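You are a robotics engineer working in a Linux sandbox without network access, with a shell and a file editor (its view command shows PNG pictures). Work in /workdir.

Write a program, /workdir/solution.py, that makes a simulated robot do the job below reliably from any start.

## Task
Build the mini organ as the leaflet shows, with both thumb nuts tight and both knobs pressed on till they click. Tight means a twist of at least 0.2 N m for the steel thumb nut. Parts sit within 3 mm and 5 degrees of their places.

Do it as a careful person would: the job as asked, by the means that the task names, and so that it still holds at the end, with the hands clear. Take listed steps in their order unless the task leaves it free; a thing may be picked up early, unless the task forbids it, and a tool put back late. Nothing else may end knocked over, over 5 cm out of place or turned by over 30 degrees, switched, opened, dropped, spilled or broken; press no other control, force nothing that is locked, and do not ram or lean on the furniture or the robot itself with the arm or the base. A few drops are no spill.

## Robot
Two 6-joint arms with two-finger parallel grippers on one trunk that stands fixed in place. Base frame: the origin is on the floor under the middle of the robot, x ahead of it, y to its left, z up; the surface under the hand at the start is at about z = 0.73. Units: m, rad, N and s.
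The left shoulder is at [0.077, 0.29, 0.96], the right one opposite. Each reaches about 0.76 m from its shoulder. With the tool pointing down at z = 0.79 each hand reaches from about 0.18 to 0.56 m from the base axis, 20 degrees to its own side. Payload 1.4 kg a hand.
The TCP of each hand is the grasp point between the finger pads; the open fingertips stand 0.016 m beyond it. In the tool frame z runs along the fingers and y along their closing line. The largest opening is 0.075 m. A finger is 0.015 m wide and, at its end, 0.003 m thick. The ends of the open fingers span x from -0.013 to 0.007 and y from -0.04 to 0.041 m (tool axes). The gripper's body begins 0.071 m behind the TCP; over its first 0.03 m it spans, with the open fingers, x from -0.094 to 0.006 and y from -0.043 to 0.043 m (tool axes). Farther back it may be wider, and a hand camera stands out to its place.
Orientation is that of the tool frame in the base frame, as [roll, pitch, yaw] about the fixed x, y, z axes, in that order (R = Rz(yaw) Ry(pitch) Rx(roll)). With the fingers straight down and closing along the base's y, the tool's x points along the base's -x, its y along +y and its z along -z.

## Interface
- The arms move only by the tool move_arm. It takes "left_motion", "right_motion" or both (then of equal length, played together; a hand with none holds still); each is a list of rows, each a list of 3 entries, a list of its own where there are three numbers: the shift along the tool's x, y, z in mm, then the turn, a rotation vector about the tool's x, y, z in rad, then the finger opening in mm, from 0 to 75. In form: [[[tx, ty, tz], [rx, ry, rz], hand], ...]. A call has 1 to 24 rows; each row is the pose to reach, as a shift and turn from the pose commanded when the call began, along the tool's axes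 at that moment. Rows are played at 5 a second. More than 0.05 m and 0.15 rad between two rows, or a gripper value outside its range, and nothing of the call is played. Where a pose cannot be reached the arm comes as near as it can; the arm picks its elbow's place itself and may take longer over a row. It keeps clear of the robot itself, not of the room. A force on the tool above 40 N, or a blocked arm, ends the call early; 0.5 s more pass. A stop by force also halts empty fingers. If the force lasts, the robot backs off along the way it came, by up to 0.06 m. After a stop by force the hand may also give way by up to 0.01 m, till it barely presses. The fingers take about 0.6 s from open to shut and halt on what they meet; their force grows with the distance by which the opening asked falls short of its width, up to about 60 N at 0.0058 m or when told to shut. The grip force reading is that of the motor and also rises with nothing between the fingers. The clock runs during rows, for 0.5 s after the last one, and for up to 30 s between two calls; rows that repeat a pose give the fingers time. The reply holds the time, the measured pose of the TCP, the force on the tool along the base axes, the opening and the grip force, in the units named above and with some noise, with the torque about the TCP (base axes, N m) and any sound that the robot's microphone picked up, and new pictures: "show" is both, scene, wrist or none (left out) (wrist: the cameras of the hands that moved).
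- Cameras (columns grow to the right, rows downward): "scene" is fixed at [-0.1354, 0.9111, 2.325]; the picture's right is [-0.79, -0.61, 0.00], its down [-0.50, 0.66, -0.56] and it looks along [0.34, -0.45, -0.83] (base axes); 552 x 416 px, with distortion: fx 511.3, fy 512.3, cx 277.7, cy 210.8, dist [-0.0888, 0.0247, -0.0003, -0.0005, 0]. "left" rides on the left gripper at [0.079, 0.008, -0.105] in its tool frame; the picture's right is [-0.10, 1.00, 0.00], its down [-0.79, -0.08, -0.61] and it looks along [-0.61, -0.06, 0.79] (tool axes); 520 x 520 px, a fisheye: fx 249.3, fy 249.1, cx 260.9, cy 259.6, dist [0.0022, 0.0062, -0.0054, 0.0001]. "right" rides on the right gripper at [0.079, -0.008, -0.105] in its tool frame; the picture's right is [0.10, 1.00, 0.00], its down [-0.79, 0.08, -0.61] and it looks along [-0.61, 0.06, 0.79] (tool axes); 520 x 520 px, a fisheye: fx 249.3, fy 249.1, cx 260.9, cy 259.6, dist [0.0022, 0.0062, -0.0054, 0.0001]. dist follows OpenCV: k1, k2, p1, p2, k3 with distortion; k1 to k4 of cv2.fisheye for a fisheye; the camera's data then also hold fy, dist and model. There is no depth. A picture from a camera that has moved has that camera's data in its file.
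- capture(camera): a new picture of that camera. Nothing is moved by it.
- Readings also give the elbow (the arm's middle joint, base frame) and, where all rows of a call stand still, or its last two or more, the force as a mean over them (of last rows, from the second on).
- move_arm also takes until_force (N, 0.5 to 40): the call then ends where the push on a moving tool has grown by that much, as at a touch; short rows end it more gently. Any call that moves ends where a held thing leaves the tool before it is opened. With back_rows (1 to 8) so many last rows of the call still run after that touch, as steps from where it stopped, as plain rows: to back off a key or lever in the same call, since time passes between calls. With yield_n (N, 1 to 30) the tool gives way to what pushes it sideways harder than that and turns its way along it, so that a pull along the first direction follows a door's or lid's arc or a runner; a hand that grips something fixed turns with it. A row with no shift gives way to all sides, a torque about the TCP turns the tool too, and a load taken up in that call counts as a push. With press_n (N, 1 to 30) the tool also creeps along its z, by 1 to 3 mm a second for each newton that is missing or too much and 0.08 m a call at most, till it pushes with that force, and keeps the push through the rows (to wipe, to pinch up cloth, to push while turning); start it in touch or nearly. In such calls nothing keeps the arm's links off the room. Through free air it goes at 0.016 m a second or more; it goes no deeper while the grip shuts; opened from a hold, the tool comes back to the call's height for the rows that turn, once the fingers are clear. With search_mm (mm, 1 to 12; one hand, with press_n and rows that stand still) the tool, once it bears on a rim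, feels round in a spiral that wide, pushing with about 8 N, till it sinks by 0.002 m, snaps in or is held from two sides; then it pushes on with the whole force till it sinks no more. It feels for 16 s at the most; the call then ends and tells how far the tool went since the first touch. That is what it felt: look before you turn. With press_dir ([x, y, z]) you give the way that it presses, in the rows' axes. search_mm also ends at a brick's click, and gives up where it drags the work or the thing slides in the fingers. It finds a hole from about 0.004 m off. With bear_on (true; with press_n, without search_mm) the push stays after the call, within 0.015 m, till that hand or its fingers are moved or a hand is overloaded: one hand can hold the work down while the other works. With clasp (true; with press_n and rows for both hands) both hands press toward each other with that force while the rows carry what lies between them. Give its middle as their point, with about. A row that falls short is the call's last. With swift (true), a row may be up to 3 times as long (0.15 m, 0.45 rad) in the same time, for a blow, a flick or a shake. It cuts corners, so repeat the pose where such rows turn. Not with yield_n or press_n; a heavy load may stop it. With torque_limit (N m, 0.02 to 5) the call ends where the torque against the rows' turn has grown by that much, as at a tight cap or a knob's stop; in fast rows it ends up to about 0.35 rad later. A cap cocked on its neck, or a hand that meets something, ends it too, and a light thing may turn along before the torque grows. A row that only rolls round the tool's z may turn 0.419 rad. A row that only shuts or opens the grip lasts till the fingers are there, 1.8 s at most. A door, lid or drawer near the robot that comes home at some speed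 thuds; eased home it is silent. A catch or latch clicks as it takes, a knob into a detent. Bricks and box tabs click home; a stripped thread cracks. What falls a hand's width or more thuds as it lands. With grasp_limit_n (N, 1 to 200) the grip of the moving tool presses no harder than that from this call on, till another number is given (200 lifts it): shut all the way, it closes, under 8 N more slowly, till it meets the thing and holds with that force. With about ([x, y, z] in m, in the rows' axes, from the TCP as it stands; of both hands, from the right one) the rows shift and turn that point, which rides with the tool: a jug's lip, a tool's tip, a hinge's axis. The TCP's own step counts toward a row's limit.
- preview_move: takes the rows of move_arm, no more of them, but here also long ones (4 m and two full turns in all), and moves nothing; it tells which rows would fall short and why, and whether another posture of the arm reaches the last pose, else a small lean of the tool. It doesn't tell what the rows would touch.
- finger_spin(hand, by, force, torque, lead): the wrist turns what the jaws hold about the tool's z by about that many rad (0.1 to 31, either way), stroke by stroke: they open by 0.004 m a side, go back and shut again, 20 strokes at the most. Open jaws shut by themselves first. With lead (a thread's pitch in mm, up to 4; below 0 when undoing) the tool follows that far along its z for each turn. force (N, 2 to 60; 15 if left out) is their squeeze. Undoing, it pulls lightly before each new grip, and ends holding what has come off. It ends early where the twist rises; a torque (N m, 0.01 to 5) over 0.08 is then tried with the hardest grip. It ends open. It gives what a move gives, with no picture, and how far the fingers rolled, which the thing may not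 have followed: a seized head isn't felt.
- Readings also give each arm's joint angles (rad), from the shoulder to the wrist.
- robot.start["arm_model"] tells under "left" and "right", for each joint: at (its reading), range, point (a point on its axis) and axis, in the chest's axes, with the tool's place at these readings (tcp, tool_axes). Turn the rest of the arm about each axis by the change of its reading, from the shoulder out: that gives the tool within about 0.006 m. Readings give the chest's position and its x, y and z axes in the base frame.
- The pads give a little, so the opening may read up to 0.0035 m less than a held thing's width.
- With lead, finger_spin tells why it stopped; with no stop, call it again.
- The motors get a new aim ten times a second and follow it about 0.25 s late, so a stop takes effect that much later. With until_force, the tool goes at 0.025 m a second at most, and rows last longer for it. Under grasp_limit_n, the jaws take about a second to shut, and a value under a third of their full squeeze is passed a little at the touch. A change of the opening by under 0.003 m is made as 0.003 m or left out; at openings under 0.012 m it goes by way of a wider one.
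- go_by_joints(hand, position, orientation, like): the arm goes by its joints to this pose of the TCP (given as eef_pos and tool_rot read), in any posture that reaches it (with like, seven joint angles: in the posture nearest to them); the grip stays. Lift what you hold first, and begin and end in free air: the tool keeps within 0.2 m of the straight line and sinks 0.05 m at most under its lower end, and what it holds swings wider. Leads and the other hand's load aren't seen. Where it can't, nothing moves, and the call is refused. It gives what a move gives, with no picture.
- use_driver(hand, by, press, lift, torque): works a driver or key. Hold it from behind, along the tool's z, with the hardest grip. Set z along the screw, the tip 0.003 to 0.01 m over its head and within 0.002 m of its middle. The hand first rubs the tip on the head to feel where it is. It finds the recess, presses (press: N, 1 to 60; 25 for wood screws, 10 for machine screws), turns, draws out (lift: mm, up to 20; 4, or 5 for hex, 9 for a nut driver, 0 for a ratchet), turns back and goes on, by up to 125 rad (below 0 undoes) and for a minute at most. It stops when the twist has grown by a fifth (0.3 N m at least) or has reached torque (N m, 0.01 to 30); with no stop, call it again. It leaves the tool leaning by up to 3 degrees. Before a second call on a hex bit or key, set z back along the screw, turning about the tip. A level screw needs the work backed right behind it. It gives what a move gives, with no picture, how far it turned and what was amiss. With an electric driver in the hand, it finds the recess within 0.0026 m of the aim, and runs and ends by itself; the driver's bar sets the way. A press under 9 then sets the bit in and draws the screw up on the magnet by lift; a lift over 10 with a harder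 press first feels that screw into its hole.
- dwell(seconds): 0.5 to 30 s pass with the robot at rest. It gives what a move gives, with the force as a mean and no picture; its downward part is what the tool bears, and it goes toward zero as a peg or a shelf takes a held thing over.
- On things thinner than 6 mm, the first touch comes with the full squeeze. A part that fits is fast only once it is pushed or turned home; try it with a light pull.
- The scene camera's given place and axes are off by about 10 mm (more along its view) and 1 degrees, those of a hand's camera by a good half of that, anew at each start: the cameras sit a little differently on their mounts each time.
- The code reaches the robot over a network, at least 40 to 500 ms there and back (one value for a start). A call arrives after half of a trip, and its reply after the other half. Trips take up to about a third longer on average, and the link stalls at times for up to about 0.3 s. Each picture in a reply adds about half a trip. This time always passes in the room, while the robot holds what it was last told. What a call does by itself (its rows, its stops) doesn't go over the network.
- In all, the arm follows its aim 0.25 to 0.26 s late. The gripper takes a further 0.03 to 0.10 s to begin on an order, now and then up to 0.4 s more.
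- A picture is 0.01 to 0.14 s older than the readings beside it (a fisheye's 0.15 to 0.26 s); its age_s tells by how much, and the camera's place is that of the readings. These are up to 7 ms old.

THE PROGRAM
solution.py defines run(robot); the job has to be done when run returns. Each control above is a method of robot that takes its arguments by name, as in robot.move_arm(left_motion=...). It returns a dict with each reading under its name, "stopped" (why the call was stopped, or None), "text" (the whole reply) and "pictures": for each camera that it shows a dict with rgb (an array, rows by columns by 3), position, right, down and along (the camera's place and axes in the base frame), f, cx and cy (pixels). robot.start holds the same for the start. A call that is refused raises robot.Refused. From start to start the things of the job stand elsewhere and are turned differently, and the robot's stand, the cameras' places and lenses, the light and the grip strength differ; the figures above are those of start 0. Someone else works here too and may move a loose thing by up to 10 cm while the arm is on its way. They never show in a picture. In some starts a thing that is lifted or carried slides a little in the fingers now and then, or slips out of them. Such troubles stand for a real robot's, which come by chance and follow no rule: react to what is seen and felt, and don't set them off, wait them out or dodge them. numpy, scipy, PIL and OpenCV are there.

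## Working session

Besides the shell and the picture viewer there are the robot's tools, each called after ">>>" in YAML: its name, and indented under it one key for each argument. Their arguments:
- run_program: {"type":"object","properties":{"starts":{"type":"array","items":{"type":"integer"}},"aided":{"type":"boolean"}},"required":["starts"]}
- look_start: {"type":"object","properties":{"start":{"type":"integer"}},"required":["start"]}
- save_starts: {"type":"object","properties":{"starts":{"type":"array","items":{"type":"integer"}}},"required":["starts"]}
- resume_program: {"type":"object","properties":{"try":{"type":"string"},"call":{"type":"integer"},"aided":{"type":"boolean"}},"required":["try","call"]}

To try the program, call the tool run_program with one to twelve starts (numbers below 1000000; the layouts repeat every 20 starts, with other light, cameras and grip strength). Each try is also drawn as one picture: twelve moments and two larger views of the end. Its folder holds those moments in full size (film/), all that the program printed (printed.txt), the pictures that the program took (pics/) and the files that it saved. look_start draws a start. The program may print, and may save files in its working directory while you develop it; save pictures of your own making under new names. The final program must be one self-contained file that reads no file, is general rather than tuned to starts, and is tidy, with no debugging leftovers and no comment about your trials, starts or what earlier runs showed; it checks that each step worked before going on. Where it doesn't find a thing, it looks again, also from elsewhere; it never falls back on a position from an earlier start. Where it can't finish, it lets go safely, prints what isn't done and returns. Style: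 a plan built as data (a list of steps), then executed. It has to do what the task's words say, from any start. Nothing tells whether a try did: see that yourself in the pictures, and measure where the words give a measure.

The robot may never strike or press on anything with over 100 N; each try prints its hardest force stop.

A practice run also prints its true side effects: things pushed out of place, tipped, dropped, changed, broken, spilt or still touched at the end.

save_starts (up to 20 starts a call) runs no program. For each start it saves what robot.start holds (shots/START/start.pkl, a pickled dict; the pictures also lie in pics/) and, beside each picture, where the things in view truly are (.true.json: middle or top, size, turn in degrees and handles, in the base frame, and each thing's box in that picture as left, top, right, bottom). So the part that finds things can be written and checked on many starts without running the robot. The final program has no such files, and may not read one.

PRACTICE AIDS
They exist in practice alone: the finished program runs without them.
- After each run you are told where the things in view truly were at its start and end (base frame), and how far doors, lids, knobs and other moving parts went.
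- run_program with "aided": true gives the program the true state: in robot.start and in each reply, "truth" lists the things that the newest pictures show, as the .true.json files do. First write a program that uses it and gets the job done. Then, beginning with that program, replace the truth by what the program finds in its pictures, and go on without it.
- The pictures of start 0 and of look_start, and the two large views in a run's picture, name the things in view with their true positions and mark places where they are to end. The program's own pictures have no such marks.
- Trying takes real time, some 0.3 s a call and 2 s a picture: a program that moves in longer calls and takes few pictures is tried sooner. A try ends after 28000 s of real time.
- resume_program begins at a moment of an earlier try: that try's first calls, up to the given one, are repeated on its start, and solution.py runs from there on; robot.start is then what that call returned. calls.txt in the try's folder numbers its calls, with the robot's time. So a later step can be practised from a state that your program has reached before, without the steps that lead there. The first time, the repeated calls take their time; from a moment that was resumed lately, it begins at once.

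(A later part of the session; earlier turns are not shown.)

```bash
cd /workdir; cat src/70_grasps* 
```

```text
# ---------------------------------------------------------------- choosing grasps and places

# A grasp has the tool's pose in the thing's frame, the width that it spans, its cost, how the thing
# has to lean when it is put down, and the kind that it is after that.
Grasp = namedtuple('Grasp', 'tool width cost rest outcome')
Move = namedtuple('Move', 'cost thing arm grasp taken place seat')
HOVER = 70.


def holds(kind):
    """Where an upright thing may be taken: the fingertips' place, the width there, the tool's yaw, and a cost."""
    if kind in WHITE_KEYS:
        left, right = TAIL_CUTS[kind]
        middle, width = (right - left) / 2, 22.3 - left - right
        return ([((x, middle, z), width, 0, cost) for x, z, cost in ((-12, 4, 0), (-2, 4, 0.1), (-8, 9.5, 0.15), (22, 5, 0.4), (52, 4, 0.9))]
                + [((-48, 0, 5), 22.3, 0, 0.9)])
    return {
        'black key': [((x, 0, z), 10.3, 0, cost) for x, z, cost in ((0, 17.5, 0), (-25, 17.5, 0.5), (33, 6, 0.9))],
        'strip': [((0, y, 0.8), 13.8, 90, abs(y) / 80) for y in (0, 25, -25, 50, -50)],
        'board': [((0, 0, 7), 23.8, 0, 0), ((0, 0, 6), 13.6, 90, 0.1)],
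        'cover': [((0, y, z), 58.5, 90, abs(y) / 70 + z / 30) for y in (0, 23.5, -23.5, 50, -50, 80, -80) for z in (2.5, 5.2)],
        'nut': [((0, 0, 4.5), 24, yaw, 0) for yaw in range(0, 180, 30)],
        'knob': [((0, 0, 4.5), 21.5, yaw, 0) for yaw in range(0, 180, 30)],
        'case': [((-89, y, 14), 6, 90, 0) for y in (0, 20, -20, 40, -40, 60, -60)]
        + [((x, y, 22), 23.2, 0, 0.3) for x in (-78, -45, -10) for y in (106.1, -106.1)],
    }[kind]


def upright_grasps(kind):
    for (tips, width, yaw, cost), flip, pitch in itertools.product(holds(kind), (0, 180), (-37, -30, -20, -10, 0, 5, 10, 20, 30, 38, 45)):
        tool = shift(*tips) @ shift(z=5 * abs(np.sin(pitch * DEG))) @ pointing((yaw + flip) * DEG, pitch * DEG) @ shift(z=-FINGER_TIP)
        if all(gripper_shape(round(width + 2)).distance(apply(inverse(tool @ shift(x)), SHAPES[kind].points)).min() > 0 for x in (-2, 2)):
            yield Grasp(tool, width, cost + (abs(pitch) / 12 if kind in ROUND else abs(pitch - 4) / 70), np.eye(4), kind)


# How a toppled part is taken, in its upright frame: the point between the pads, how far the tips go beyond it,
# the way that they close, the width, and the leans from which the part falls on by itself.
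TOPPLED_HOLDS = {
    **dict.fromkeys(WHITE_KEYS, [((x, 0, 8), 3, (0, 0, 1), 16, (32,)) for x in (-42, -5)]),
    'black key': [((-13, 0, 21.4), 1.5, (0.987, 0, 0.16), 67, (10,)), ((-5, 0, 13.4), 1.5, (0, 0, 1), 26.8, ())],
    'nut': [((0, 0, 8.5), 5, (1, 0, 0), 24, (15, 30)), ((0, 0, 7), 5, (0, 0, 1), 14, ())],
    'knob': [((0, 0, 8), 5, (1, 0, 0), 21.5, (15, 30)), ((0, 0, 7.9), 5, (0, 0, 1), 15.8, ())],
    'nut upside down': [((0, 0, 7), 1, (1, 0, 0), 24, (6, 13))],
    'knob upside down': [((0, 0, 7.8), 2, (1, 0, 0), 21.5, (10, 20))],
}


def toppled_grasps(kind):
    """The grasps that turn a toppled part towards upright, and those that only move it to where that is easier."""
    part, frame, turned = TOPPLED[kind]
    upturned = turned != part
    fall = frame @ inverse(TOPPLED[turned].frame) if upturned else frame
    pitches = (-29, -15, 0, 15, 30) if part == 'black key' else (-37, -28, -15, 0, 15, 30, 44)
    for (point, depth, closing, width, leans), yaw, pitch in itertools.product(
            TOPPLED_HOLDS[kind if upturned else part], range(0, 360, 30 if upturned else 180), pitches):
        across = frame[:3, :3] @ closing
        tool = shift(*apply(frame, point)) @ pointing(np.arctan2(-across[0], across[1]) + yaw * DEG, pitch * DEG) @ shift(z=depth - FINGER_TIP)
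        yield Grasp(tool, width, 4 + width / 20 + abs(pitch) / 50, np.eye(4), kind)
        for angle in leans:
            rest = turn(*unit(rotvec(fall)) * angle * DEG) @ inverse(turn(z=yaw % 180 * DEG) @ fall)
            rest = shift(z=-apply(rest, SHAPES[kind].corners)[:, 2].min()) @ rest
            if apply(rest @ tool, gripper_shape(round(width)).corners)[:, 2].min() > 1:
                yield Grasp(tool, width, (pitch / 50) ** 2 + (np.pi - lean(rest @ tool)) ** 2 + angle / 60, rest, turned)


@lru_cache(maxsize=None)
def grasps(kind):
    return list(toppled_grasps(kind) if kind in TOPPLED else upright_grasps(kind))


def askew(grasp, yaw, roll):
    """The tool's pose for taking a thing at a slant, which the closing fingers then straighten."""
    tips = shift(*apply(grasp.tool, (0, 0, FINGER_TIP)))
    lift = shift(z=max((grasp.width / 2 + 6) * abs(roll) * DEG + 0.8 - tips[2, 3], 0))
    return lift @ tips @ turn(z=yaw * DEG) @ turn(*np.cross(grasp.tool[:3, 1], UP) * roll * DEG) @ inverse(tips) @ grasp.tool


def most_slant(kind):
    """The greatest yaw from which the closing fingers surely straighten a thing, and do not pinch it by its corners."""
    return 0 if kind in TOPPLED and PART_OF[kind] == 'black key' else 18 if PART_OF[kind] in ('board', *ROUND) else 54


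def rolled(tool):
    """Whether one finger stands higher than the other, so that it may miss a flat thing or hold it cocked."""
    return abs(tool[2, 1]) > 0.1


def around_nut(axis, yaw, height=0.):
    """The tool's pose for turning a nut about the z of a frame at its middle."""
    return shift(z=height + 10 * lean(axis)) @ axis @ shift(z=FINGER_TIP - 4.5) @ pointing(yaw, 0) @ shift(1.5)


class Planner:
    """Finds the arm and the grasp that take a thing to its seat, or to a spot from which that can be done."""

    SLANTS = [(yaw, roll) for yaw in (0, 18, -18, 36, -36, 54, -54) for roll in (0, 8, -8, 17, -17)]
    DETOUR = 2.
    # A hand that leans more than this sees too little of where its load is over the pins.
    FLATTEST_VIEW = 33 * DEG
    # How far from the mat's edge round things are kept, so that they cannot roll off the table.
    ROLLING_ROOM = 90.

    def __init__(self, scene, arms):
        self.scene, self.arms = scene, arms

    def room(self, tool, gap, bodies):
        """How far the gripper stays from the chest and from some bodies, each a kind and a pose; up to 12 mm."""
        gripper = gripper_shape(round(gap))
        least = min(12., off_chest(*apply(tool, gripper_outline(round(gap))).T).min() - 6)
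        for kind, frame in bodies:
            shape, between = OBSTACLES[kind], inverse(frame) @ tool
            if length(between[:3, 3] - shape.middle) < shape.radius + 170:
                points = apply(between, gripper.points)
                points = points[shape.bounds.distance(points) < 12]
                if len(points):
                    least = min(least, shape.distance(points).min(), gripper.distance(apply(inverse(between), shape.points)).min())
        corners = apply(tool, gripper.corners)
        return least if (corners[:, 2] > self.scene.mat.floor(corners)).all() else -1.

    def others(self, thing):
        return [(other.kind, other.pose) for other in self.scene.things if other is not thing]

    def opening(self, thing, frame, tool, width):
        """The opening that leaves the fingers most room around a thing at a pose, and that room."""
        bodies, best = self.others(thing) + [(thing.kind, frame)], (width + 6, -9.)
        for gap in sorted({min(WIDE_OPEN, width + extra) for extra in (26, 18, 12, 7)}, reverse=True):
            if best[1] < (gap - width) / 2:
                best = max(best, (gap, self.room(frame @ tool, gap, bodies)), key=lambda option: option[1])
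        return best

    def drop(self, thing, seat, grasp, heights):
        """The first of some heights over its seat at which the fingers have room to let the thing go; else endless."""
        return next((height for height in heights
                     if self.room(self.scene.case.pose @ shift(z=height) @ seat @ grasp.tool, grasp.width + 4, self.others(thing)) > 0), np.inf)

    @staticmethod
    def strain(arm, tools, width):
        """How awkward it is to come down to each of the poses, with the fingers open for a certain width."""
        return np.maximum(arm.strain(tools, min(width + 12, WIDE_OPEN)), 0.5 * arm.strain(aloft(tools))).reshape(tools.shape[:-2])

    def pickups(self, thing, slants, choice=None):
        """All ways to take the thing up, as moves that lead nowhere yet."""
        options = [(grasp, askew(grasp, *slant), length(slant) / 12 + 9 * (abs(slant[0]) > most_slant(thing.kind)))
                   for grasp in choice or grasps(thing.kind) for slant in slants]
        tools, width = thing.pose @ np.array([option[1] for option in options]), max(option[0].width for option in options)
        strains = np.array([self.strain(arm, tools, width) for arm in self.arms]) + [option[2] for option in options]
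        for failed in thing.failed_grasps:
            strains += 1 + 3 / (1 + (((tools - thing.pose @ failed) * (2, 2, 2, 1 / 15)) ** 2).sum((1, 2)))
        strains[:, tools[:, 2, 2] > -0.55] = np.inf
        strains[:, [rolled(taken) and apply(taken, (0, 0, FINGER_TIP))[2] + abs(taken[2, 1]) * grasp.width / 2 > thing.shape.high[2] - 4.5
                    for grasp, taken, _ in options]] = np.inf
        moves = []
        for number in np.argsort(strains.min(0) + [option[0].cost for option in options])[:70]:
            grasp, taken, _ = options[number]
            room = self.opening(thing, thing.pose, taken, grasp.width)[1] if np.isfinite(strains[:, number]).any() else 0
            if room > 1:
                straightened = taken @ inverse(grasp.tool)
                hit = self.in_the_way(thing, thing.pose @ straightened) if abs(heading(straightened)) > 0.1 else []
                cost = grasp.cost + max(0, 4 / room - 0.8) + 1.5 * len(hit) + 3 * (self.scene.case in hit)
                moves += [Move(cost + strain, thing, arm, grasp, taken, None, None)
                          for arm, strain in zip(self.arms, strains[:, number]) if np.isfinite(strain)]
        return moves

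    def seatings(self, thing, seat):
        """All ways to set the thing on its seat, as moves that start nowhere yet."""
        part, moves = thing.part, []
        turns = 12 if part in ROUND else 2 if part in ('strip', 'board') else 1
        seats = np.array([seat @ turn(z=2 * np.pi * number / turns) for number in range(turns)])
        tools = (self.scene.case.pose @ seats)[:, None] @ np.array([grasp.tool for grasp in grasps(part)])
        drops = (0, 3, 6.8) if part in WHITE_KEYS else (0, 2)
        for arm in self.arms:
            for grasp, strains in zip(grasps(part), self.strain(arm, tools, WIDE_OPEN).T):
                for number in np.argsort(strains)[:min(4, np.isfinite(strains).sum())]:
                    cost = 1.5 * strains[number] + 2 * grasp.cost + self.drop(thing, seats[number], grasp, drops) / 10
                    cost += max(np.pi - lean(grasp.tool) - self.FLATTEST_VIEW, 0) / (2 * DEG)
                    if np.isfinite(cost):
                        moves.append(Move(cost, thing, arm, grasp, None, None, seats[number]))
                        break
        return moves

    def spots(self, thing, outcome, reserved):
        """The free places on the mat for what a thing will be, and a cost for how tight each is."""
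        mat, shape = self.scene.mat, SHAPES[outcome]
        free = ((mat.inside(mat.cells) > -4) & (mat.cells[..., 0] > CHEST_FRONT + 35)).astype(np.uint8)
        for corners in [apply(frame, SHAPES[kind].corners) for kind, frame in self.others(thing)] + reserved:
            cv2.fillConvexPoly(free, cv2.convexHull(np.round((corners - mat.cells[0, 0])[:, :2] / mat.CELL).astype(np.int32)), 0)
        clear = cv2.distanceTransform(free, cv2.DIST_L2, 3) * mat.CELL
        outline = np.array(list(itertools.product(*(np.linspace(low, high, int(2 + (high - low) / 18))
                                                    for low, high in zip(shape.low[:2], shape.high[:2])), [0])))
        stride = 6 if thing.part in ROUND else 3
        cells = np.argwhere(clear[::stride, ::stride] > 14) * stride
        frames, costs = [], []
        for yaw in np.arange(0, 360, 30 if thing.part in ROUND else 15) * DEG + heading(mat.frame):
            steps = np.round(apply(turn(z=yaw), outline)[:, :2] / mat.CELL).astype(int) @ (1, clear.shape[1])
            gaps = clear.take(steps[:, None] + cells @ (clear.shape[1], 1), mode='clip').min(0)
            kept = (gaps > 13) & ((gaps < 26) | (cells % 6 == 0).all(1))
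            frames += [flat(*mat.cells[row, column], yaw) for row, column in cells[kept]]
            costs += list(((36 if outcome == thing.kind else 70) - gaps[kept]).clip(0) / 12)
        return np.reshape(frames, (-1, 4, 4)), np.array(costs)

    def cheapest_at(self, moves, frames):
        """For each frame, the least cost of one of the moves with the thing put there, and that move's number."""
        tools = [move.grasp.rest @ move.grasp.tool for move in moves]
        rows = 2 if moves[0].grasp.outcome in ROUND else slice(3)
        unlike = {(moves[n].arm, *tools[n][rows, :3].round(2).flat, round(tools[n][1, 3] / 120)): n
                  for n in np.argsort([-move.cost for move in moves])}
        best = list(unlike.values())
        costs = np.array([moves[n].cost + self.strain(moves[n].arm, frames @ tools[n], moves[n].grasp.width) for n in best])
        return costs.min(0), np.array(best)[costs.argmin(0)]

    def reach_cost(self, frames):
        """How hard it is to work straight down on the studs and shafts, with the case at each of the frames."""
        total = 0
        for x, y, toll in ((STUD_X, STUD_Y, 1), (SHAFT_X, SHAFT_Y, 0.12)):
            for side in (1, -1):
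                total += np.min([arm.strain(frames @ shift(x, side * y, 85) @ pointing(-0.3 * arm.side, pitch * DEG)) + pitch * toll
                                 for arm in self.arms for pitch in (0, 5, 10, 20)], axis=0).clip(0, 20)
        return total

    @staticmethod
    def swept(thing, frame):
        """The corners of the area that a thing crosses as it slides to a frame, with a margin."""
        corners = thing.shape.bounds.corners + 15 * np.sign(thing.shape.bounds.corners)
        return np.vstack([apply(thing.pose, corners), apply(frame, corners)])

    def in_the_way(self, thing, frame):
        hull = ConvexHull(self.swept(thing, frame)[:, :2]).equations
        return [other for other in self.scene.things if other is not thing and not other.parent
                and (apply(other.pose, other.shape.points)[:, :2] @ hull[:, :2].T + hull[:, 2]).max(1).min() < 0]

    def handy_place(self):
        """Where the case is best worked on, weighing the reach against the trouble of getting it there."""
        case = self.scene.case
        steps = np.array(list(itertools.product(range(-140, 1, 10), range(-130, 131, 10))))
        frames = np.array([shift(*step) @ case.pose for step in steps])
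        costs = self.reach_cost(frames) + np.linalg.norm(steps, axis=1) / 100 + steps.any(1)
        costs[[self.scene.mat.inside(apply(frame, case.shape.bounds.corners)).min() < -7 or frame[0, 3] < 335 for frame in frames]] += 99
        return min((cost + sum(0.7 + (other.kind in WHITE_KEYS) for other in self.in_the_way(case, frame)), n, frame)
                   for n, (cost, frame) in enumerate(zip(costs, frames)) if cost < costs.min() + 4)[2]

    def plan_pull(self, frame):
        """The best move that draws the case to a frame, held where the pull does not turn it; or None."""
        case = self.scene.case
        way = unit((inverse(case.pose) @ frame)[:3, 3])
        ahead = [grasp._replace(cost=grasp.cost + abs(np.cross(way, tips)[2]) / 20)
                 for grasp in grasps('case') for tips in [apply(grasp.tool, (0, 0, FINGER_TIP))] if way @ tips > 70]
        moves = [move._replace(cost=move.cost + self.strain(move.arm, frame @ move.grasp.tool, move.grasp.width), place=frame)
                 for move in self.pickups(case, self.SLANTS[:1], ahead)]
        return min((move for move in moves if np.isfinite(move.cost)), key=lambda move: move.cost, default=None)

    def plan_rake(self, thing):
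        """The best move that draws a far thing nearer with both fingertips behind it, or None."""
        middle, moves = apply(thing.pose, thing.shape.middle), []
        across = wrapped(2 * heading(thing.pose) + np.pi * (thing.part in KEYS)) / 2
        behind = flat(*middle[:2], self.scene.mat.floor(middle) + 6, across)
        behind = behind @ shift(apply(inverse(behind) @ thing.pose, thing.shape.corners)[:, 0].max() + 20)
        for step in itertools.product(range(-200, -20, 25), (0, 25, -25, 50, -50)):
            place = shift(*step) @ thing.pose
            others = self.in_the_way(thing, place)
            if self.scene.case not in others and self.scene.mat.inside(apply(place, thing.shape.corners)).min() > 0:
                for arm, pitch in itertools.product(self.arms, (10, 20, 30, 38)):
                    tool = behind @ pointing(0, pitch * DEG) @ shift(z=-FINGER_TIP)
                    cost = arm.strain([tool, shift(*step) @ tool]).sum() + len(others) + abs(step[1] / step[0]) * 4 + pitch / 50
                    cost += abs(length((place[:3, 3] - arm.chain.points[0])[:2]) - 400) / 15
                    if np.isfinite(cost) and self.room(tool, WIDE_OPEN, self.others(None)) > 1:
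                        moves.append(Move(cost, thing, arm, None, inverse(thing.pose) @ tool, place, None))
        return min(moves, key=lambda move: move.cost, default=None)

    def plan_inward(self, arm, thing):
        """A free, low way that brings a held thing in from the table's edge, as a list of tool poses; or None."""
        place = thing.pose[:3, 3]
        lifted = shift(z=MAT_TOP + 12 - place[2]) @ arm.pose
        for step in np.outer((1, 0.7, 0.4), (self.scene.mat.nearest(place, self.ROLLING_ROOM) - place)[:2]):
            tools = [shift(*share * step) @ lifted for share in np.linspace(0.06, 1, 5)]
            if (length(step) > 20 and np.isfinite(arm.strain(tools, arm.gap)).all() and not self.in_the_way(thing, shift(*step) @ thing.pose)
                    and min(self.room(tool, arm.gap, self.others(thing)) for tool in tools) > 3):
                return [tools[0], tools[-1]]
        return None

    def plan_put(self, pickups, seatings, reserved):
        """The best of the pickups with a free spot to end at, from which the thing can be taken on; or None."""
        thing, outcome = pickups[0].thing, pickups[0].grasp.outcome
        frames, costs = self.spots(thing, outcome, list(reserved))
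        if not len(frames):
            return None
        first, numbers = self.cheapest_at(pickups, frames)
        if not seatings or outcome in TOPPLED:
            seatings = [Move(grasp.cost, thing, arm, grasp._replace(rest=np.eye(4)), None, None, None)
                        for arm in self.arms for grasp in grasps(outcome) if outcome in PARTS or grasp.outcome != outcome]
        relays = [Move(grasp.cost + 2 * self.DETOUR, thing, arm, grasp._replace(rest=np.eye(4)), None, None, None)
                  for arm in {move.arm for move in seatings} - {move.arm for move in pickups} for grasp in grasps(outcome)]
        costs += first + self.cheapest_at(seatings + relays, frames)[0].clip(0, 14) + self.DETOUR
        costs += sum(np.linalg.norm((frames - end.pose)[:, :2, 3], axis=1) for end in (thing, self.scene.case)) / 1500
        costs += (thing.part in ROUND) * (self.ROLLING_ROOM - self.scene.mat.inside(frames[:, :3, 3])).clip(0) / 50
        for number in np.argsort(costs)[:min(300, np.isfinite(costs).sum())]:
            move = pickups[numbers[number]]._replace(cost=costs[number], place=frames[number])
            if self.room(shift(z=3) @ move.place @ move.grasp.rest @ move.grasp.tool, move.grasp.width + 7, self.others(thing)) > 3:
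                return move
        return None

    def plan(self, thing, seat, reserved=(), beat=np.inf):
        """The best next move for a thing, or None. Without a seat it is only put out of the reserved areas."""
        pickups = self.pickups(thing, self.SLANTS[:1])
        if min((move.cost for move in pickups), default=9) > 2.5:
            pickups += self.pickups(thing, self.SLANTS[1:])
        seatings = [] if seat is None else self.seatings(thing, seat)
        moves = [pickup._replace(cost=pickup.cost + seating.cost, seat=seating.seat) for pickup in pickups for seating in seatings
                 if pickup.arm is seating.arm and pickup.grasp is seating.grasp and not rolled(pickup.taken)]
        for outcome in sorted({move.grasp.outcome for move in pickups if seatings or seat is None}):
            some = [move for move in pickups if move.grasp.outcome == outcome]
            least = min(move.cost for move in some) + min((move.cost for move in seatings), default=0)
            if least + self.DETOUR < min([move.cost for move in moves] + [beat]):
                moves += filter(None, [self.plan_put(some, seatings, reserved)])
        return min((move for move in moves if move.cost < beat), key=lambda move: move.cost, default=None)

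    def plan_strokes(self, middle):
        """The best arm and axis for turning a nut, and the yaws at which the clockwise strokes begin and end.

        The axis leans toward the shoulder where the nut is too far for an upright hand.
        """
        yaws, options = np.arange(2 * np.pi, -2 * np.pi, -0.1), []
        for arm, angle in itertools.product(self.arms, (0, 2, 4, 6, 9, 12, 16)):
            axis = shift(*middle) @ turn(*unit(np.cross(middle - arm.chain.points[0], UP)) * angle * DEG)
            strains = self.strain(arm, np.array([around_nut(axis, yaw) for yaw in yaws]), WIDE_OPEN) + angle / 2
            for count in range(14, 38):
                worst = np.lib.stride_tricks.sliding_window_view(strains, count).max(1)
                options.append((worst.min() + 100 / count, arm, axis, yaws[worst.argmin()], yaws[worst.argmin() + count - 1]))
        cost, *best = min(options, key=lambda option: option[0])
        return best if np.isfinite(cost) else None
```

```bash
cd /workdir; cat src/80_* src/85_* 
```

```text
# ---------------------------------------------------------------- looking around

class Watcher:
    """Both arms, and what they know about the scene."""

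    # Places to look at on each side, from the case as it is first found: ahead, outward, and the outward yaw.
    SURVEY = [(-60, 40, -20), (-110, 130, -70), (-100, 250, 0), (-90, 390, 50), (70, 390, 10), (70, 250, -30)]

    def __init__(self, robot):
        self.belief = Belief()
        self.scene = Scene(self.belief)
        self.arms = [Arm(robot, self.belief, name) for name in ('left', 'right')]

    def look(self, arm, target=None, search=False):
        """Learns from a picture. It is searched for all things if asked, and otherwise for those just lost."""
        look, known = Look(self.scene, arm, arm.picture()), len(self.scene.things)
        if arm.finger_views < 6 and arm.gap > WIDE_OPEN - 2:
            look.follow_fingers()
        look.follow_all(target)
        if not self.scene.case:
            look.discover_case()
        if search and self.scene.case:
            self.scene.mat.add(look.view, arm.camera)
            look.discover(PATCHES[1:])
        elif len(self.scene.things) < known:
            look.discover(self.scene.missing())
        return look

    def give_way_to(self, arm):
        for other in self.arms:
            if other is not arm:
                other.park()

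    def look_at(self, arm, place, yaw, search=True):
        tool = arm.viewpoint(place, yaw)
        if tool is not None:
            self.give_way_to(arm)
            arm.opening = WIDE_OPEN
            arm.travel(tool, show='wrist')
            self.look(arm, search=search)

    def survey(self):
        for y, x in itertools.product((30, 180, -150), (420, 520, 320)):
            if not self.scene.case:
                self.look_at(self.arms[y < 0], (x, y), 0, search=False)
        if not self.scene.case:
            raise Stuck('the case is not to be seen')
        middle = self.scene.case.pose[:2, 3]
        for arm in self.arms:
            for ahead, outward, yaw in self.SURVEY:
                self.look_at(arm, middle + (ahead, outward * arm.side), yaw * DEG * arm.side)
        self.scene.surveyed = True
        self.search(self.scene.mat.tour(), lambda: not self.scene.missing())

    def look_down_on(self, place):
        self.look_at(self.arms[int(place[1] < 0)], self.scene.mat.nearest(place), 0)

    def verify(self):
        """Looks again, from elsewhere, at what has only been seen from one place. Of too many, those off the mat go."""
        for thing in self.scene.loose():
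            place = self.scene.mat.nearest(thing.pose[:3, 3])
            for aside in ((0, 0, 0), (-80, 0, 0), (0, -80 * np.sign(place[1]), 0)):
                if thing in self.scene.things and not thing.sure:
                    note('verify', thing.kind, thing.pose[:2, 3])
                    self.look_down_on(place + aside)
            if thing in self.scene.things and not thing.sure:
                self.scene.forget(thing)
        for thing in sorted(self.scene.loose(), key=lambda thing: len(thing.seen_from)):
            if self.scene.mat.inside(thing.pose[:3, 3]) < 0 < sum(map(self.scene.surplus, look_alikes(thing.part))):
                self.scene.forget(thing)

    def search(self, places, found):
        """Looks at one place after the other till the test is met."""
        self.verify()
        for place in places:
            if not found():
                note('search', place, [p.kinds[0] for p in self.scene.missing()])
                self.look_down_on(place)
                self.verify()

    def search_after_loss(self):
        """Looks around the place where a thing was last lost."""
        place, self.scene.last_loss = self.scene.last_loss, None
        if place is not None:
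            self.search(place[:2] + [(0, 0), (60, 90), (-60, 90), (-60, -90), (60, -90)], lambda: not self.scene.missing())

    def look_closely(self, thing):
        thing.best_view = 0.
        self.look_down_on(thing.pose[:3, 3])

    def find(self, part):
        """The loose things that are a certain part. If none is known, its look-alikes and then all places are looked at."""
        self.search_after_loss()
        for thing in sorted(self.scene.loose(), key=lambda thing: thing.best_view):
            if not self.scene.loose(part) and thing.part in look_alikes(part) and self.scene.surplus(thing.part) > 0:
                self.look_closely(thing)
        self.search(self.scene.mat.tour(), lambda: any(len(thing.failed_grasps) != 3 for thing in self.scene.loose(part)))
        if not self.scene.loose(part):
            raise Stuck(f'no {part} is to be seen')
        return self.scene.loose(part)


# ---------------------------------------------------------------- handling things

class Handler(Watcher):
    """Takes things up and puts them down."""

    GRIPS = {'strip': 18, 'board': 40}

    def __init__(self, robot):
        super().__init__(robot)
        self.planner, self.last_move = Planner(self.scene, self.arms), None

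    def approach(self, move):
        """Brings the open fingers to both sides of a thing; False if it is not as it was thought to be."""
        arm, thing, planned = move.arm, move.thing, move.thing.pose
        self.give_way_to(arm)
        arm.opening = WIDE_OPEN
        top = apply(planned, thing.shape.corners)[:, 2].max() - apply(planned @ move.taken, (0, 0, FINGER_TIP))[2]
        near = move.taken @ shift(z=(min(top, 20) + 6) / (planned @ move.taken)[2, 2])
        for way, tool, height in ((arm.travel, move.taken, HOVER), (arm.go, near, 0)):
            way(aloft(thing.pose @ tool, height), show='wrist')
            found, miss = thing in self.look(arm, thing).found, arm.miss(aloft(thing.pose @ tool, height))
            note('pick', thing.kind, found, 'moved', offset(planned, thing.pose) / spread(1, 1), 'miss', miss)
            if not found or length(miss) > 0.2 * height + 13 or (abs(offset(planned, thing.pose)) > spread(10, 12)).any():
                return False
            arm.opening, room = self.planner.opening(thing, thing.pose, move.taken, move.grasp.width)
            if height and (room < 5 or arm.strain(thing.pose @ [near, move.taken]).max() > 1):
                arm.set_fingers(arm.opening)
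        for _ in range(2):
            if abs(arm.miss(thing.pose @ near) @ arm.pose[:3, 1]) > 0.5 * room:
                arm.go(thing.pose @ near @ shift(z=2))
        arm.go(thing.pose @ move.taken, touching=True)
        return length(arm.miss(thing.pose @ move.taken)) < 4

    def pick(self, move):
        """Takes hold of a thing, and tells whether that worked."""
        arm, thing, width = move.arm, move.thing, move.grasp.width
        if self.approach(move):
            origin = thing.pose
            arm.set_fingers(0, grasp_limit_n=self.GRIPS.get(thing.kind, 55))
            error = offset(arm.pose @ shift(z=FINGER_TIP), thing.pose @ move.taken @ shift(z=FINGER_TIP))
            note('shut', error / spread(1, 1), 'gap %.1f of %.1f' % (arm.gap, width), arm.reply[arm.name + '_grip_force'])
            if -4 < arm.gap - width < 2:
                slid = nudged(shift(z=FINGER_TIP), error * (1, 0, 1, 0, 1, 0)) @ shift(z=-FINGER_TIP)
                doubt = spread((0.4, 0.4, 1), (0.3, 0.3, 0.7)) if thing.kind == 'black key' else spread((0.7, 0.7, 1), 1)
                thing.pass_to(arm, slid @ inverse(move.grasp.tool), doubt)
                self.last_move, thing.failed_grasps = move._replace(place=origin), []
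                inward = thing.part in ROUND and self.planner.plan_inward(arm, thing)
                if inward:
                    arm.go(*inward)
                    note('inward', (arm.pose - inward[0])[:3, 3])
                return True
            arm.set_fingers(max(arm.gap, width) + 7)
            self.belief.loosen(thing, Scene.FLAT)
        note('PICK FAILED', thing.kind)
        arm.rise()
        thing.best_view = 0.
        thing.failed_grasps.append(move.taken)
        if len(thing.failed_grasps) > 5 and thing in self.scene.loose():
            self.scene.forget(thing)
        return False

    def carry(self, move, way, frame, **options):
        """Moves the held thing to a pose in one of the arm's ways, and looks at it there."""
        arm, thing = move.arm, move.thing
        way(frame @ inverse(self.as_held(move)), show='wrist', **options)
        if arm.gap < move.grasp.width - 5:
            self.scene.forget(thing)
            raise Stuck(f'the {thing.part} has slipped out of the fingers')
        look = self.look(arm)
        note('carry', 'FT'[thing in look.found] + 'FT'[self.scene.case in look.found], offset(inverse(move.grasp.tool), thing.local) / spread(1, 1), *(['at', offset(self.scene.case.pose @ move.seat, thing.pose) / spread(1, 1)] if move.seat is not None else []))
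        return look

    @staticmethod
    def slide(move):
        """How the held thing has shifted and turned between the pads."""
        pads = shift(*PADS)
        return offset(pads, move.thing.local @ move.grasp.tool @ pads)

    def as_held(self, move):
        """The thing's pose in the hand, without a wide swing, which setting it down undoes."""
        slide, pads = self.slide(move), shift(*PADS)
        if length(slide[3:]) < 10 * DEG:
            return move.thing.local
        return pads @ shift(*slide[:3]) @ inverse(move.grasp.tool @ pads)

    def put(self, move):
        """Puts the held thing down on the mat. One that was toppled is let go leaning, and falls upright."""
        arm, thing, place = move.arm, move.thing, move.place @ move.grasp.rest
        self.carry(move, arm.travel, shift(z=45) @ place)
        arm.go(shift(z=-0.8) @ place @ inverse(self.as_held(move)), touching=True)
        resting, righted = arm.pose @ self.as_held(move) @ inverse(move.grasp.rest), move.grasp.outcome != thing.kind
        arm.set_fingers(move.grasp.width + 8 if righted else self.planner.opening(thing, place, move.grasp.tool, move.grasp.width)[0])
        thing.kind, thing.best_view = move.grasp.outcome, 0. if righted else thing.best_view
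        thing.pass_to(None, flat(*resting[:2, 3], MAT_TOP, heading(resting)), Scene.FLAT if righted else spread((2, 2, 0.3), (0.3, 0.3, 2)))
        if righted:
            arm.go(arm.pose @ shift(z=-30))
        arm.rise(show='wrist')
        self.look(arm)

    def free_hands(self):
        """Puts down what is still held, and raises both hands."""
        move = self.last_move
        if move and move.thing.parent is move.arm and move.thing in self.scene.things:
            if move.thing is self.scene.case:
                self.leave_case(move)
            else:
                self.put(self.planner.plan_put([move._replace(cost=0)], [], []) or move)
        for arm in self.arms:
            if arm.pose[2, 3] < TRAVEL_HEIGHT - 15:
                arm.set_fingers(arm.gap + 6)
                arm.rise()

    def rake(self, move):
        arm, thing = move.arm, move.thing
        self.give_way_to(arm)
        arm.opening = WIDE_OPEN
        arm.travel(aloft(thing.pose @ move.taken, HOVER), show='wrist')
        if thing in self.look(arm, thing).found:
            step = (move.place - thing.pose)[:2, 3]
            arm.go(thing.pose @ move.taken, touching=True)
            arm.go(shift(*step + 12 * unit(step)) @ thing.pose @ move.taken, pace=15, touching=True)
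            thing.pass_to(None, move.place, spread((6, 6, 0.3), (0.3, 0.3, 5)))
            arm.go(shift(*-6 * unit(step), 25) @ arm.pose)
            self.look_at(arm, move.place[:2, 3], 0)

    def pull(self, move):
        """Draws the case over the mat."""
        arm, case = move.arm, move.thing
        goal = move.place @ inverse(case.local)
        arm.go(goal, push=4 * unit((goal - arm.pose)[:3, 3]), pace=12)
        note('pulled', arm.miss(goal), offset(goal, arm.pose)[3:] / DEG, arm.reply[arm.name + '_contact_force'])
        arm.go(shift(*arm.miss(goal)[:2]) @ goal, touching=True)
        self.leave_case(move)

    def leave_case(self, move):
        arm, case = move.arm, move.thing
        case.pass_to(None, flat(*case.pose[:2, 3], MAT_TOP, heading(case.pose)), spread((5, 5, 0.2), (0.1, 0.1, 4)))
        arm.set_fingers(move.grasp.width + 10)
        arm.rise()
        self.look_at(arm, case.pose[:2, 3] - (40, 0), 0, search=False)
        note('case at', case.pose[:3, 3], heading(case.pose) / DEG)
```

```bash
cd /workdir; cat src/88_* src/90_* 
```

```text
# ---------------------------------------------------------------- building

class Builder(Handler):
    """Fits the parts into the case."""

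    # How far over its seat a part first meets the pins that guide it, and where these enter it.
    ENTRIES = {'board': (7, [(0, 66, 0), (0, -66, 0)]), 'strip': (3.5, [(0, 85, 0), (0, -85, 0)]),
               **dict.fromkeys(WHITE_KEYS, (21, [(58.1, 0, 0), (-51.9, 0, 0)])), 'black key': (21, [(34.7, 0, 0), (-46, 0, 0)]),
               'cover': (23, [(0, STUD_Y, 0), (0, -STUD_Y, 0)]), 'nut': (8, [(0, 0, 0)]), 'knob': (9.5, [(0, 0, 0)])}
    # Where a part is aimed, from its seat, each time that it has not gone on.
    AIMS = np.array([(0, 0), (0, 0), (-2, 1), (2, -1)])
    ZIGZAG = np.array([(7 * (-1) ** (number // 2), y) for number, y in enumerate(np.linspace(-3.5, 3.5, 21))])
    SEATED = spread((0.5, 0.5, 1.5), 0.7)
    # The height at which a nut meets its thread, the opening that clears it, and the twist aimed at (N m).
    THREAD, AROUND_NUT, TIGHT = 5., 38., 0.38

    def clear_way(self, thing, place):
        """Puts aside all that lies between a thing and a place, the largest first, and tells whether that worked."""
        for _ in range(14):
            self.search_after_loss()
            others = sorted(self.planner.in_the_way(thing, place), key=lambda other: -other.shape.radius)
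            move = next(filter(None, (self.choose([other], None, [self.planner.swept(thing, place)])
                                      for other in others if other is not self.scene.case)), None)
            if not move:
                return not others
            if self.pick(move):
                self.put(move)
        return False

    def bring_near(self):
        """Draws the case to where both hands can work on it from above, if there is room for that."""
        place = self.planner.handy_place()
        note('handy', place[:2, 3], 'from', self.scene.case.pose[:2, 3])
        for _ in range(3):
            if length((place - self.scene.case.pose)[:2, 3]) > 9 and self.clear_way(self.scene.case, place):
                move = self.planner.plan_pull(place)
                if move and self.pick(move):
                    self.pull(move)

    def choose(self, things, seat, reserved=()):
        move = None
        for thing in things:
            move = self.planner.plan(thing, seat, reserved, move.cost if move else np.inf) or move
        note('PLAN', move and (move.thing.kind, move.thing.pose[:2, 3].round().tolist(), move.arm.name, 'cost %.1f' % move.cost, apply(move.grasp.tool, (0, 0, 16)).round().tolist(), 'pitch %.0f' % (np.arcsin(-move.grasp.tool[2, 0]) / DEG), move.place is not None and move.place[:2, 3].round().tolist()))
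        return move

    def fetch(self, part, seat):
        """Takes up a part so that it can be seated, and tells how.

        One that is out of reach is first looked at and freed of its neighbours, then raked nearer.
        """
        looked = False
        for _ in range(10):
            things = self.find(part)
            move = self.choose(things, seat)
            if not move and not looked:
                self.look_closely(things[0])
                self.clear_way(things[0], things[0].pose)
                looked = True
            elif not move:
                move = self.planner.plan_rake(things[0])
                note('RAKE', move and move.place[:2, 3])
                if not move or not self.clear_way(move.thing, move.place):
                    self.search(self.scene.mat.tour(), lambda: self.scene.loose(part) != things)
                    raise Stuck(f'the {part} cannot be reached')
                self.rake(move)
            elif self.pick(move):
                if move.place is None:
                    return move
                self.put(move)
        raise Stuck(f'the {part} could not be taken up')

    def over_seat(self, move, height, aim=(0, 0)):
        return self.scene.case.pose @ shift(*aim, height) @ move.seat

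    def misfit(self, move):
        """Where the thing's holes are, from their places on the seat, along the axes of the case."""
        return apply(inverse(self.scene.case.pose) @ move.thing.pose - move.seat, self.ENTRIES[move.thing.kind][1])

    def bring_over(self, part, seat):
        """Fetches a part and holds it well over its seat."""
        move = self.fetch(part, seat)
        look = self.carry(move, move.arm.travel, self.over_seat(move, self.ENTRIES[part][0] + 28))
        if move.thing not in look.found or length(self.misfit(move)[0, :2]) > 20:
            look = self.carry(move, move.arm.travel, self.over_seat(move, self.ENTRIES[part][0] + 28, (-20, 0)))
        if (abs(self.slide(move)) > spread((12, 5, 7), 10)).any():
            raise Stuck(f'the {part} has slid in the fingers')
        return move

    def set_on(self, move, goes_on):
        """Lines the held thing up just over its pins, and tries one aim after the other till it goes on.

        The strip is always rubbed in, since its rails are too low to tell surely whether it rests on them.
        """
        kind = move.thing.kind
        for number, aim in enumerate(self.AIMS):
            for height in (4, 3, 2.5):
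                self.carry(move, move.arm.go, self.over_seat(move, self.ENTRIES[kind][0] + height, aim))
                if abs(self.misfit(move)[:, :2] - aim).max() < 1.1:
                    break
            if goes_on(move, aim) and kind != 'strip':
                return
            note('RUB', kind, self.misfit(move).ravel())
            self.rub(move, aim + self.ZIGZAG * (-1) ** number)
            if goes_on(move, aim):
                return
            note('NOT ON', kind, self.misfit(move).ravel())
            move.arm.go(shift(z=self.ENTRIES[kind][0] + 7 - self.misfit(move)[:, 2].mean()) @ move.arm.pose, touching=True)
        move.thing.best_view = 0.
        raise Stuck(f'the {kind} does not go on')

    def rub(self, move, aims):
        """Rubs the held thing lightly over the tips of its pins, so that it drops on where they meet its holes."""
        thing, height = move.thing, self.misfit(move)[:, 2].mean()
        touch = apply(thing.local, self.ENTRIES[thing.kind][1][0] if thing.kind in KEYS else (0, 0, 0))
        move.arm.sweep([self.over_seat(move, height, aim) @ inverse(thing.local) for aim in aims], -1.1 * UP, touch)
        self.belief.loosen(self.scene.case, spread((1.5, 1.5, 0), (0, 0, 0.7)))

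    def lower(self, move, aim):
        """Lowers the held thing onto its pins, as far as the fingers have room, and tells whether it went down."""
        entry = self.ENTRIES[move.thing.kind][0]
        held = move.grasp._replace(tool=inverse(move.thing.local))
        drop = min(self.planner.drop(move.thing, move.seat, held, np.arange(0, entry / 2, 1.5)), entry / 2)
        for height in [entry - 7] * (entry > 15) + [drop - 1]:
            self.carry(move, move.arm.go, self.over_seat(move, height, aim), touching=True)
            if self.misfit(move)[:, 2].max() > max(1.15 * height + 3, np.clip(entry - 3.5, 2, 6)):
                return False
        return True

    def let_go(self, move):
        move.thing.pass_to(self.scene.case, move.seat, self.SEATED)
        move.arm.set_fingers(move.grasp.width + 4)

    def off_seat(self, move):
        """Raises the hand, and tells how far from its seat the thing is seen; endless if it is plainly not there."""
        move.arm.rise(show='wrist')
        look = self.look(move.arm, move.thing)
        match = look.matches.get(move.thing)
        note('SEATED', move.thing.kind, move.thing in look.found, offset(move.seat, move.thing.local) / spread(1, 1))
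        if match and match.shown > 0.5 and match.paint < 0.2 and match.edges < 0.45:
            return np.inf
        return abs(self.misfit(move) * (1, 1, 0.4 if move.thing.kind == 'strip' else 1)).max()

    def press(self, move, force):
        """Presses on top of a thing that has been let go, with the fingers shut."""
        arm, tool = move.arm, self.over_seat(move, 0) @ move.grasp.tool
        tips = apply(move.grasp.tool, (0, 0, FINGER_TIP))
        depth = 60 * (1 - move.thing.shape.entries(tips + 60 * UP, tips[None]).min().clip(0, 1))
        arm.set_fingers(0)
        arm.go(shift(z=depth + 16) @ tool)
        for push in (0, force, 0):
            arm.go(shift(z=depth) @ tool, push=-push * UP, touching=True)
        move.thing.pass_to(self.scene.case, move.seat, self.SEATED)

    def confirm(self, move):
        """Checks that a thing is on its seat. If it is not, it counts as loose again."""
        distance, thing = self.off_seat(move), move.thing
        if distance > 5:
            thing.pass_to(None, thing.pose, spread(2, 2))
            if np.isinf(distance):
                self.scene.forget(thing)
            raise Stuck(f'the {thing.kind} is not on its seat')

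    def insert(self, part, seat):
        move = self.bring_over(part, seat)
        self.set_on(move, self.lower)
        self.let_go(move)
        if self.off_seat(move) > 2.5:
            self.press(move, 4)
            self.confirm(move)
        move.thing.pass_to(self.scene.case, shift(z=(move.seat - move.thing.local)[2, 3]) @ move.thing.local, spread(0.4, 0.3))

    def click(self, move, aim):
        """Lowers the held knob onto its shaft and presses, and tells whether it has clicked."""
        arm = move.arm
        arm.sounds = ''
        if self.lower(move, aim):
            tool = shift(z=-1) @ arm.pose
            for force in (18, 27):
                if 'snap' not in arm.sounds:
                    arm.go(tool, push=-force * UP)
                    note('pushed', arm.reply[arm.name + '_contact_force'], arm.sounds)
            arm.go(tool, touching=True)
        return 'snap' in arm.sounds

    def press_on(self, seat):
        move = self.bring_over('knob', seat)
        self.set_on(move, self.click)
        self.let_go(move)
        move.arm.rise()

    def set_nut_on(self, seat):
        """Sets a nut on the start of its thread. It first touches the cover, to learn at what height it hangs."""
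        move = self.bring_over('nut', seat)
        arm, beside = move.arm, (0, -24 * np.sign(seat[1, 3]))

        def touch(height, aim):
            arm.go(self.over_seat(move, height, aim) @ inverse(move.thing.local), touching=True)
            self.carry(move, arm.go, self.over_seat(move, height, aim), push=-2.5 * UP)
            note('touch', (inverse(self.scene.case.pose) @ arm.pose)[2, 3], arm.reply[arm.name + '_contact_force'])
            return (inverse(self.scene.case.pose) @ arm.pose)[2, 3]

        def meets_thread(_, wanted):
            aim = wanted - (0.5, 0)
            for number in range(3):
                if number:
                    aim = aim + 0.6 * (wanted - self.misfit(move)[0, :2]).clip(-2, 2)
                    arm.go(self.over_seat(move, 11, aim) @ inverse(move.thing.local), touching=True)
                height = touch(self.THREAD, aim) - level
                if length(self.misfit(move)[0, :2]) > 6:
                    return False
                if height < self.THREAD - 2.2:
                    move.thing.kind = UPTURNED['nut']
                    self.last_move = self.last_move._replace(grasp=move.grasp._replace(outcome=UPTURNED['nut']))
                    raise Stuck('the nut is upside down')
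                if height < self.THREAD + 2.2:
                    return True
            return False

        self.carry(move, arm.go, self.over_seat(move, 11, beside))
        level = touch(0, beside)
        link = carrier(inverse(move.thing.pose)) @ (move.thing.sway() - self.scene.case.sway())
        self.belief.observe(link[2:3], -self.misfit(move)[:, 2], np.array([0.3]))
        arm.go(shift(z=13) @ arm.pose)
        self.set_on(move, meets_thread)
        move.thing.pass_to(self.scene.case, shift(z=self.THREAD) @ seat, spread((0.3, 0.3, 1), 0.5))
        arm.go(arm.pose, touching=True)
        arm.set_fingers(self.AROUND_NUT)
        return move.thing

    def screw_on(self, seat):
        """Puts a nut on its stud, unless one is there, and turns it down stroke by stroke till it is tight."""
        there = [thing for thing in self.scene.things if thing.parent is self.scene.case and thing.kind == 'nut'
                 and length((thing.local - seat)[:2, 3]) < 10]
        nut = there[0] if there else self.set_nut_on(seat)
        strokes = self.planner.plan_strokes(apply(self.scene.case.pose @ seat, (0, 0, 8.5)))
        if not strokes:
            raise Stuck('the nut cannot be reached for turning')
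        arm, axis, first, last = strokes
        tool_at = partial(around_nut, axis)
        note('STROKES', arm.name, first, last, 'lean', lean(axis) / DEG)
        if length(arm.miss(tool_at(first))) > 20 or lean(inverse(axis) @ arm.pose) < 172 * DEG:
            self.give_way_to(arm)
            arm.opening = self.AROUND_NUT
            arm.travel(tool_at(first, 30), show='wrist')
            self.look(arm, nut)
            arm.go(tool_at(first, 18))
        height = self.THREAD
        for _ in range(int(60 / (first - last)) + 6):
            now = (first + last) / 2 + wrapped(heading(arm.pose) + np.pi - (first + last) / 2)
            arm.opening = self.AROUND_NUT
            arm.sweep([tool_at(yaw, 0.6 * height + 1) for yaw in steps_between(now, first, 0.3)], show='wrist')
            height = self.nut_height(arm, nut, seat)
            arm.opening = 0
            if height > (first - last) / (2 * np.pi) + 0.65:
                arm.sweep([tool_at(yaw, 0.6 * height - 0.5) for yaw in steps_between(first, last, 0.3)], grasp_limit_n=15)
                note('stroke', 'twist %.2f gap %.1f' % (arm.twist, arm.gap), arm.miss(tool_at(last, 0.6 * height - 0.5)))
            elif self.tighten(arm, tool_at, first, last):
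                arm.set_fingers(self.AROUND_NUT)
                arm.rise(show='wrist')
                self.look(arm, nut)
                return
        raise Stuck('the nut does not get tight')

    def nut_height(self, arm, nut, seat):
        """How far over its seat a nut stands on its stud."""
        for lift in (20, 40, 0):
            self.belief.loosen(nut, spread((0, 0, 1), 0))
            if nut in self.look(arm, nut).found and length((nut.local - seat)[:2, 3]) < 4:
                note('NUT', (nut.local - seat)[:3, 3], self.scene.case.pose[:2, 3], heading(self.scene.case.pose) / DEG)
                return float(np.clip((nut.local - seat)[2, 3], 0, self.THREAD + 1))
            note('NUT not seen')
            arm.go(shift(z=lift) @ arm.pose, show='wrist')
        self.scene.forget(nut)
        raise Stuck('the nut has come off its stud')

    def tighten(self, arm, tool_at, first, last):
        """Turns slowly, with a hard grip and pressing the case down, and tells whether the twist got high enough."""
        push = -7 * UP
        arm.sweep([tool_at(first)], push=push, grasp_limit_n=55)
        free = arm.sweep([tool_at(yaw) for yaw in steps_between(first, max(first - 2.1, last + 0.6), 0.1)], push=push, torque_limit=0.2)
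        note('slow', free, 'twist %.2f gap %.1f' % (arm.twist, arm.gap), arm.reply[arm.name + '_contact_force'])
        stop = heading(arm.pose) + np.pi
        for number in range(0 if free and arm.twist < 0.12 else 9):
            arm.sweep([tool_at(stop - 0.07 * (number + 1))], push=push)
            note('lean', 'twist %.2f gap %.1f' % (arm.twist, arm.gap), 'turned %.2f' % wrapped(stop - heading(arm.pose) - np.pi))
            if arm.twist > self.TIGHT or number > 1 and arm.twist < 0.1:
                break
        tight = arm.twist > self.TIGHT - 0.07 and arm.gap > 20
        arm.sweep([tool_at(heading(arm.pose) + np.pi)])
        return tight


# ---------------------------------------------------------------- the plan

Step = namedtuple('Step', 'name action arguments')
ATTEMPTS = 4


def make_plan():
    """The steps of the leaflet, in its order."""
    notes = ['low C', 'D', 'E', 'F', 'G', 'A', 'B', 'high C']
    whites = {'C/F key': (0, 3), 'D/G/A key': (1, 4, 5), 'E/B key': (2, 6), 'high C key': (7,)}
    sides = (('left', 1), ('right', -1))
    return [
        Step('find the parts', Builder.survey, ()),
        Step('draw the case within reach', Builder.bring_near, ()),
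        Step('lay the board in', Builder.insert, ('board', shift(SHAFT_X, 0, 16.2))),
        Step('lay the contact strip in', Builder.insert, ('strip', shift(-29, 0, 12))),
        Step('draw the case on, now that there is more room', Builder.bring_near, ()),
        *(Step(f'put the {notes[number]} key on its pins', Builder.insert, (part, shift(-14.1, WHITE_PLACES[number], 20)))
          for part, numbers in whites.items() for number in numbers),
        *(Step(f'put black key {number} on its pins', Builder.insert, ('black key', shift(9.3, y, 20)))
          for number, y in enumerate(BLACK_PLACES, 1)),
        Step('put the cover on', Builder.insert, ('cover', shift(STUD_X, 0, 42.8))),
        *(Step(f'screw the {name} thumb nut tight', Builder.screw_on, (shift(STUD_X, side * STUD_Y, 54.8),)) for name, side in sides),
        *(Step(f'press the {name} knob on', Builder.press_on, (shift(SHAFT_X + 0.8, side * SHAFT_Y, 56.6),)) for name, side in sides),
    ]


def attempt(robot, builder, step):
    """Tries a step a few times, each time with free hands, and tells whether it got done."""
    for _ in range(ATTEMPTS):
        try:
            builder.free_hands()
            step.action(builder, *step.arguments)
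            return True
        except (Stuck, robot.Refused) as trouble:
            note('STUCK', trouble)
            print(f'Trouble with "{step.name}": {trouble}')
    return False


def run(robot):
    builder, plan = Builder(robot), make_plan()
    while plan and attempt(robot, builder, plan[0]):
        plan.pop(0)
    attempt(robot, builder, Step('take the hands away', Builder.give_way_to, (None,)))
    print('Not done: ' + '; '.join(step.name for step in plan) if plan else 'The organ is built.')
```

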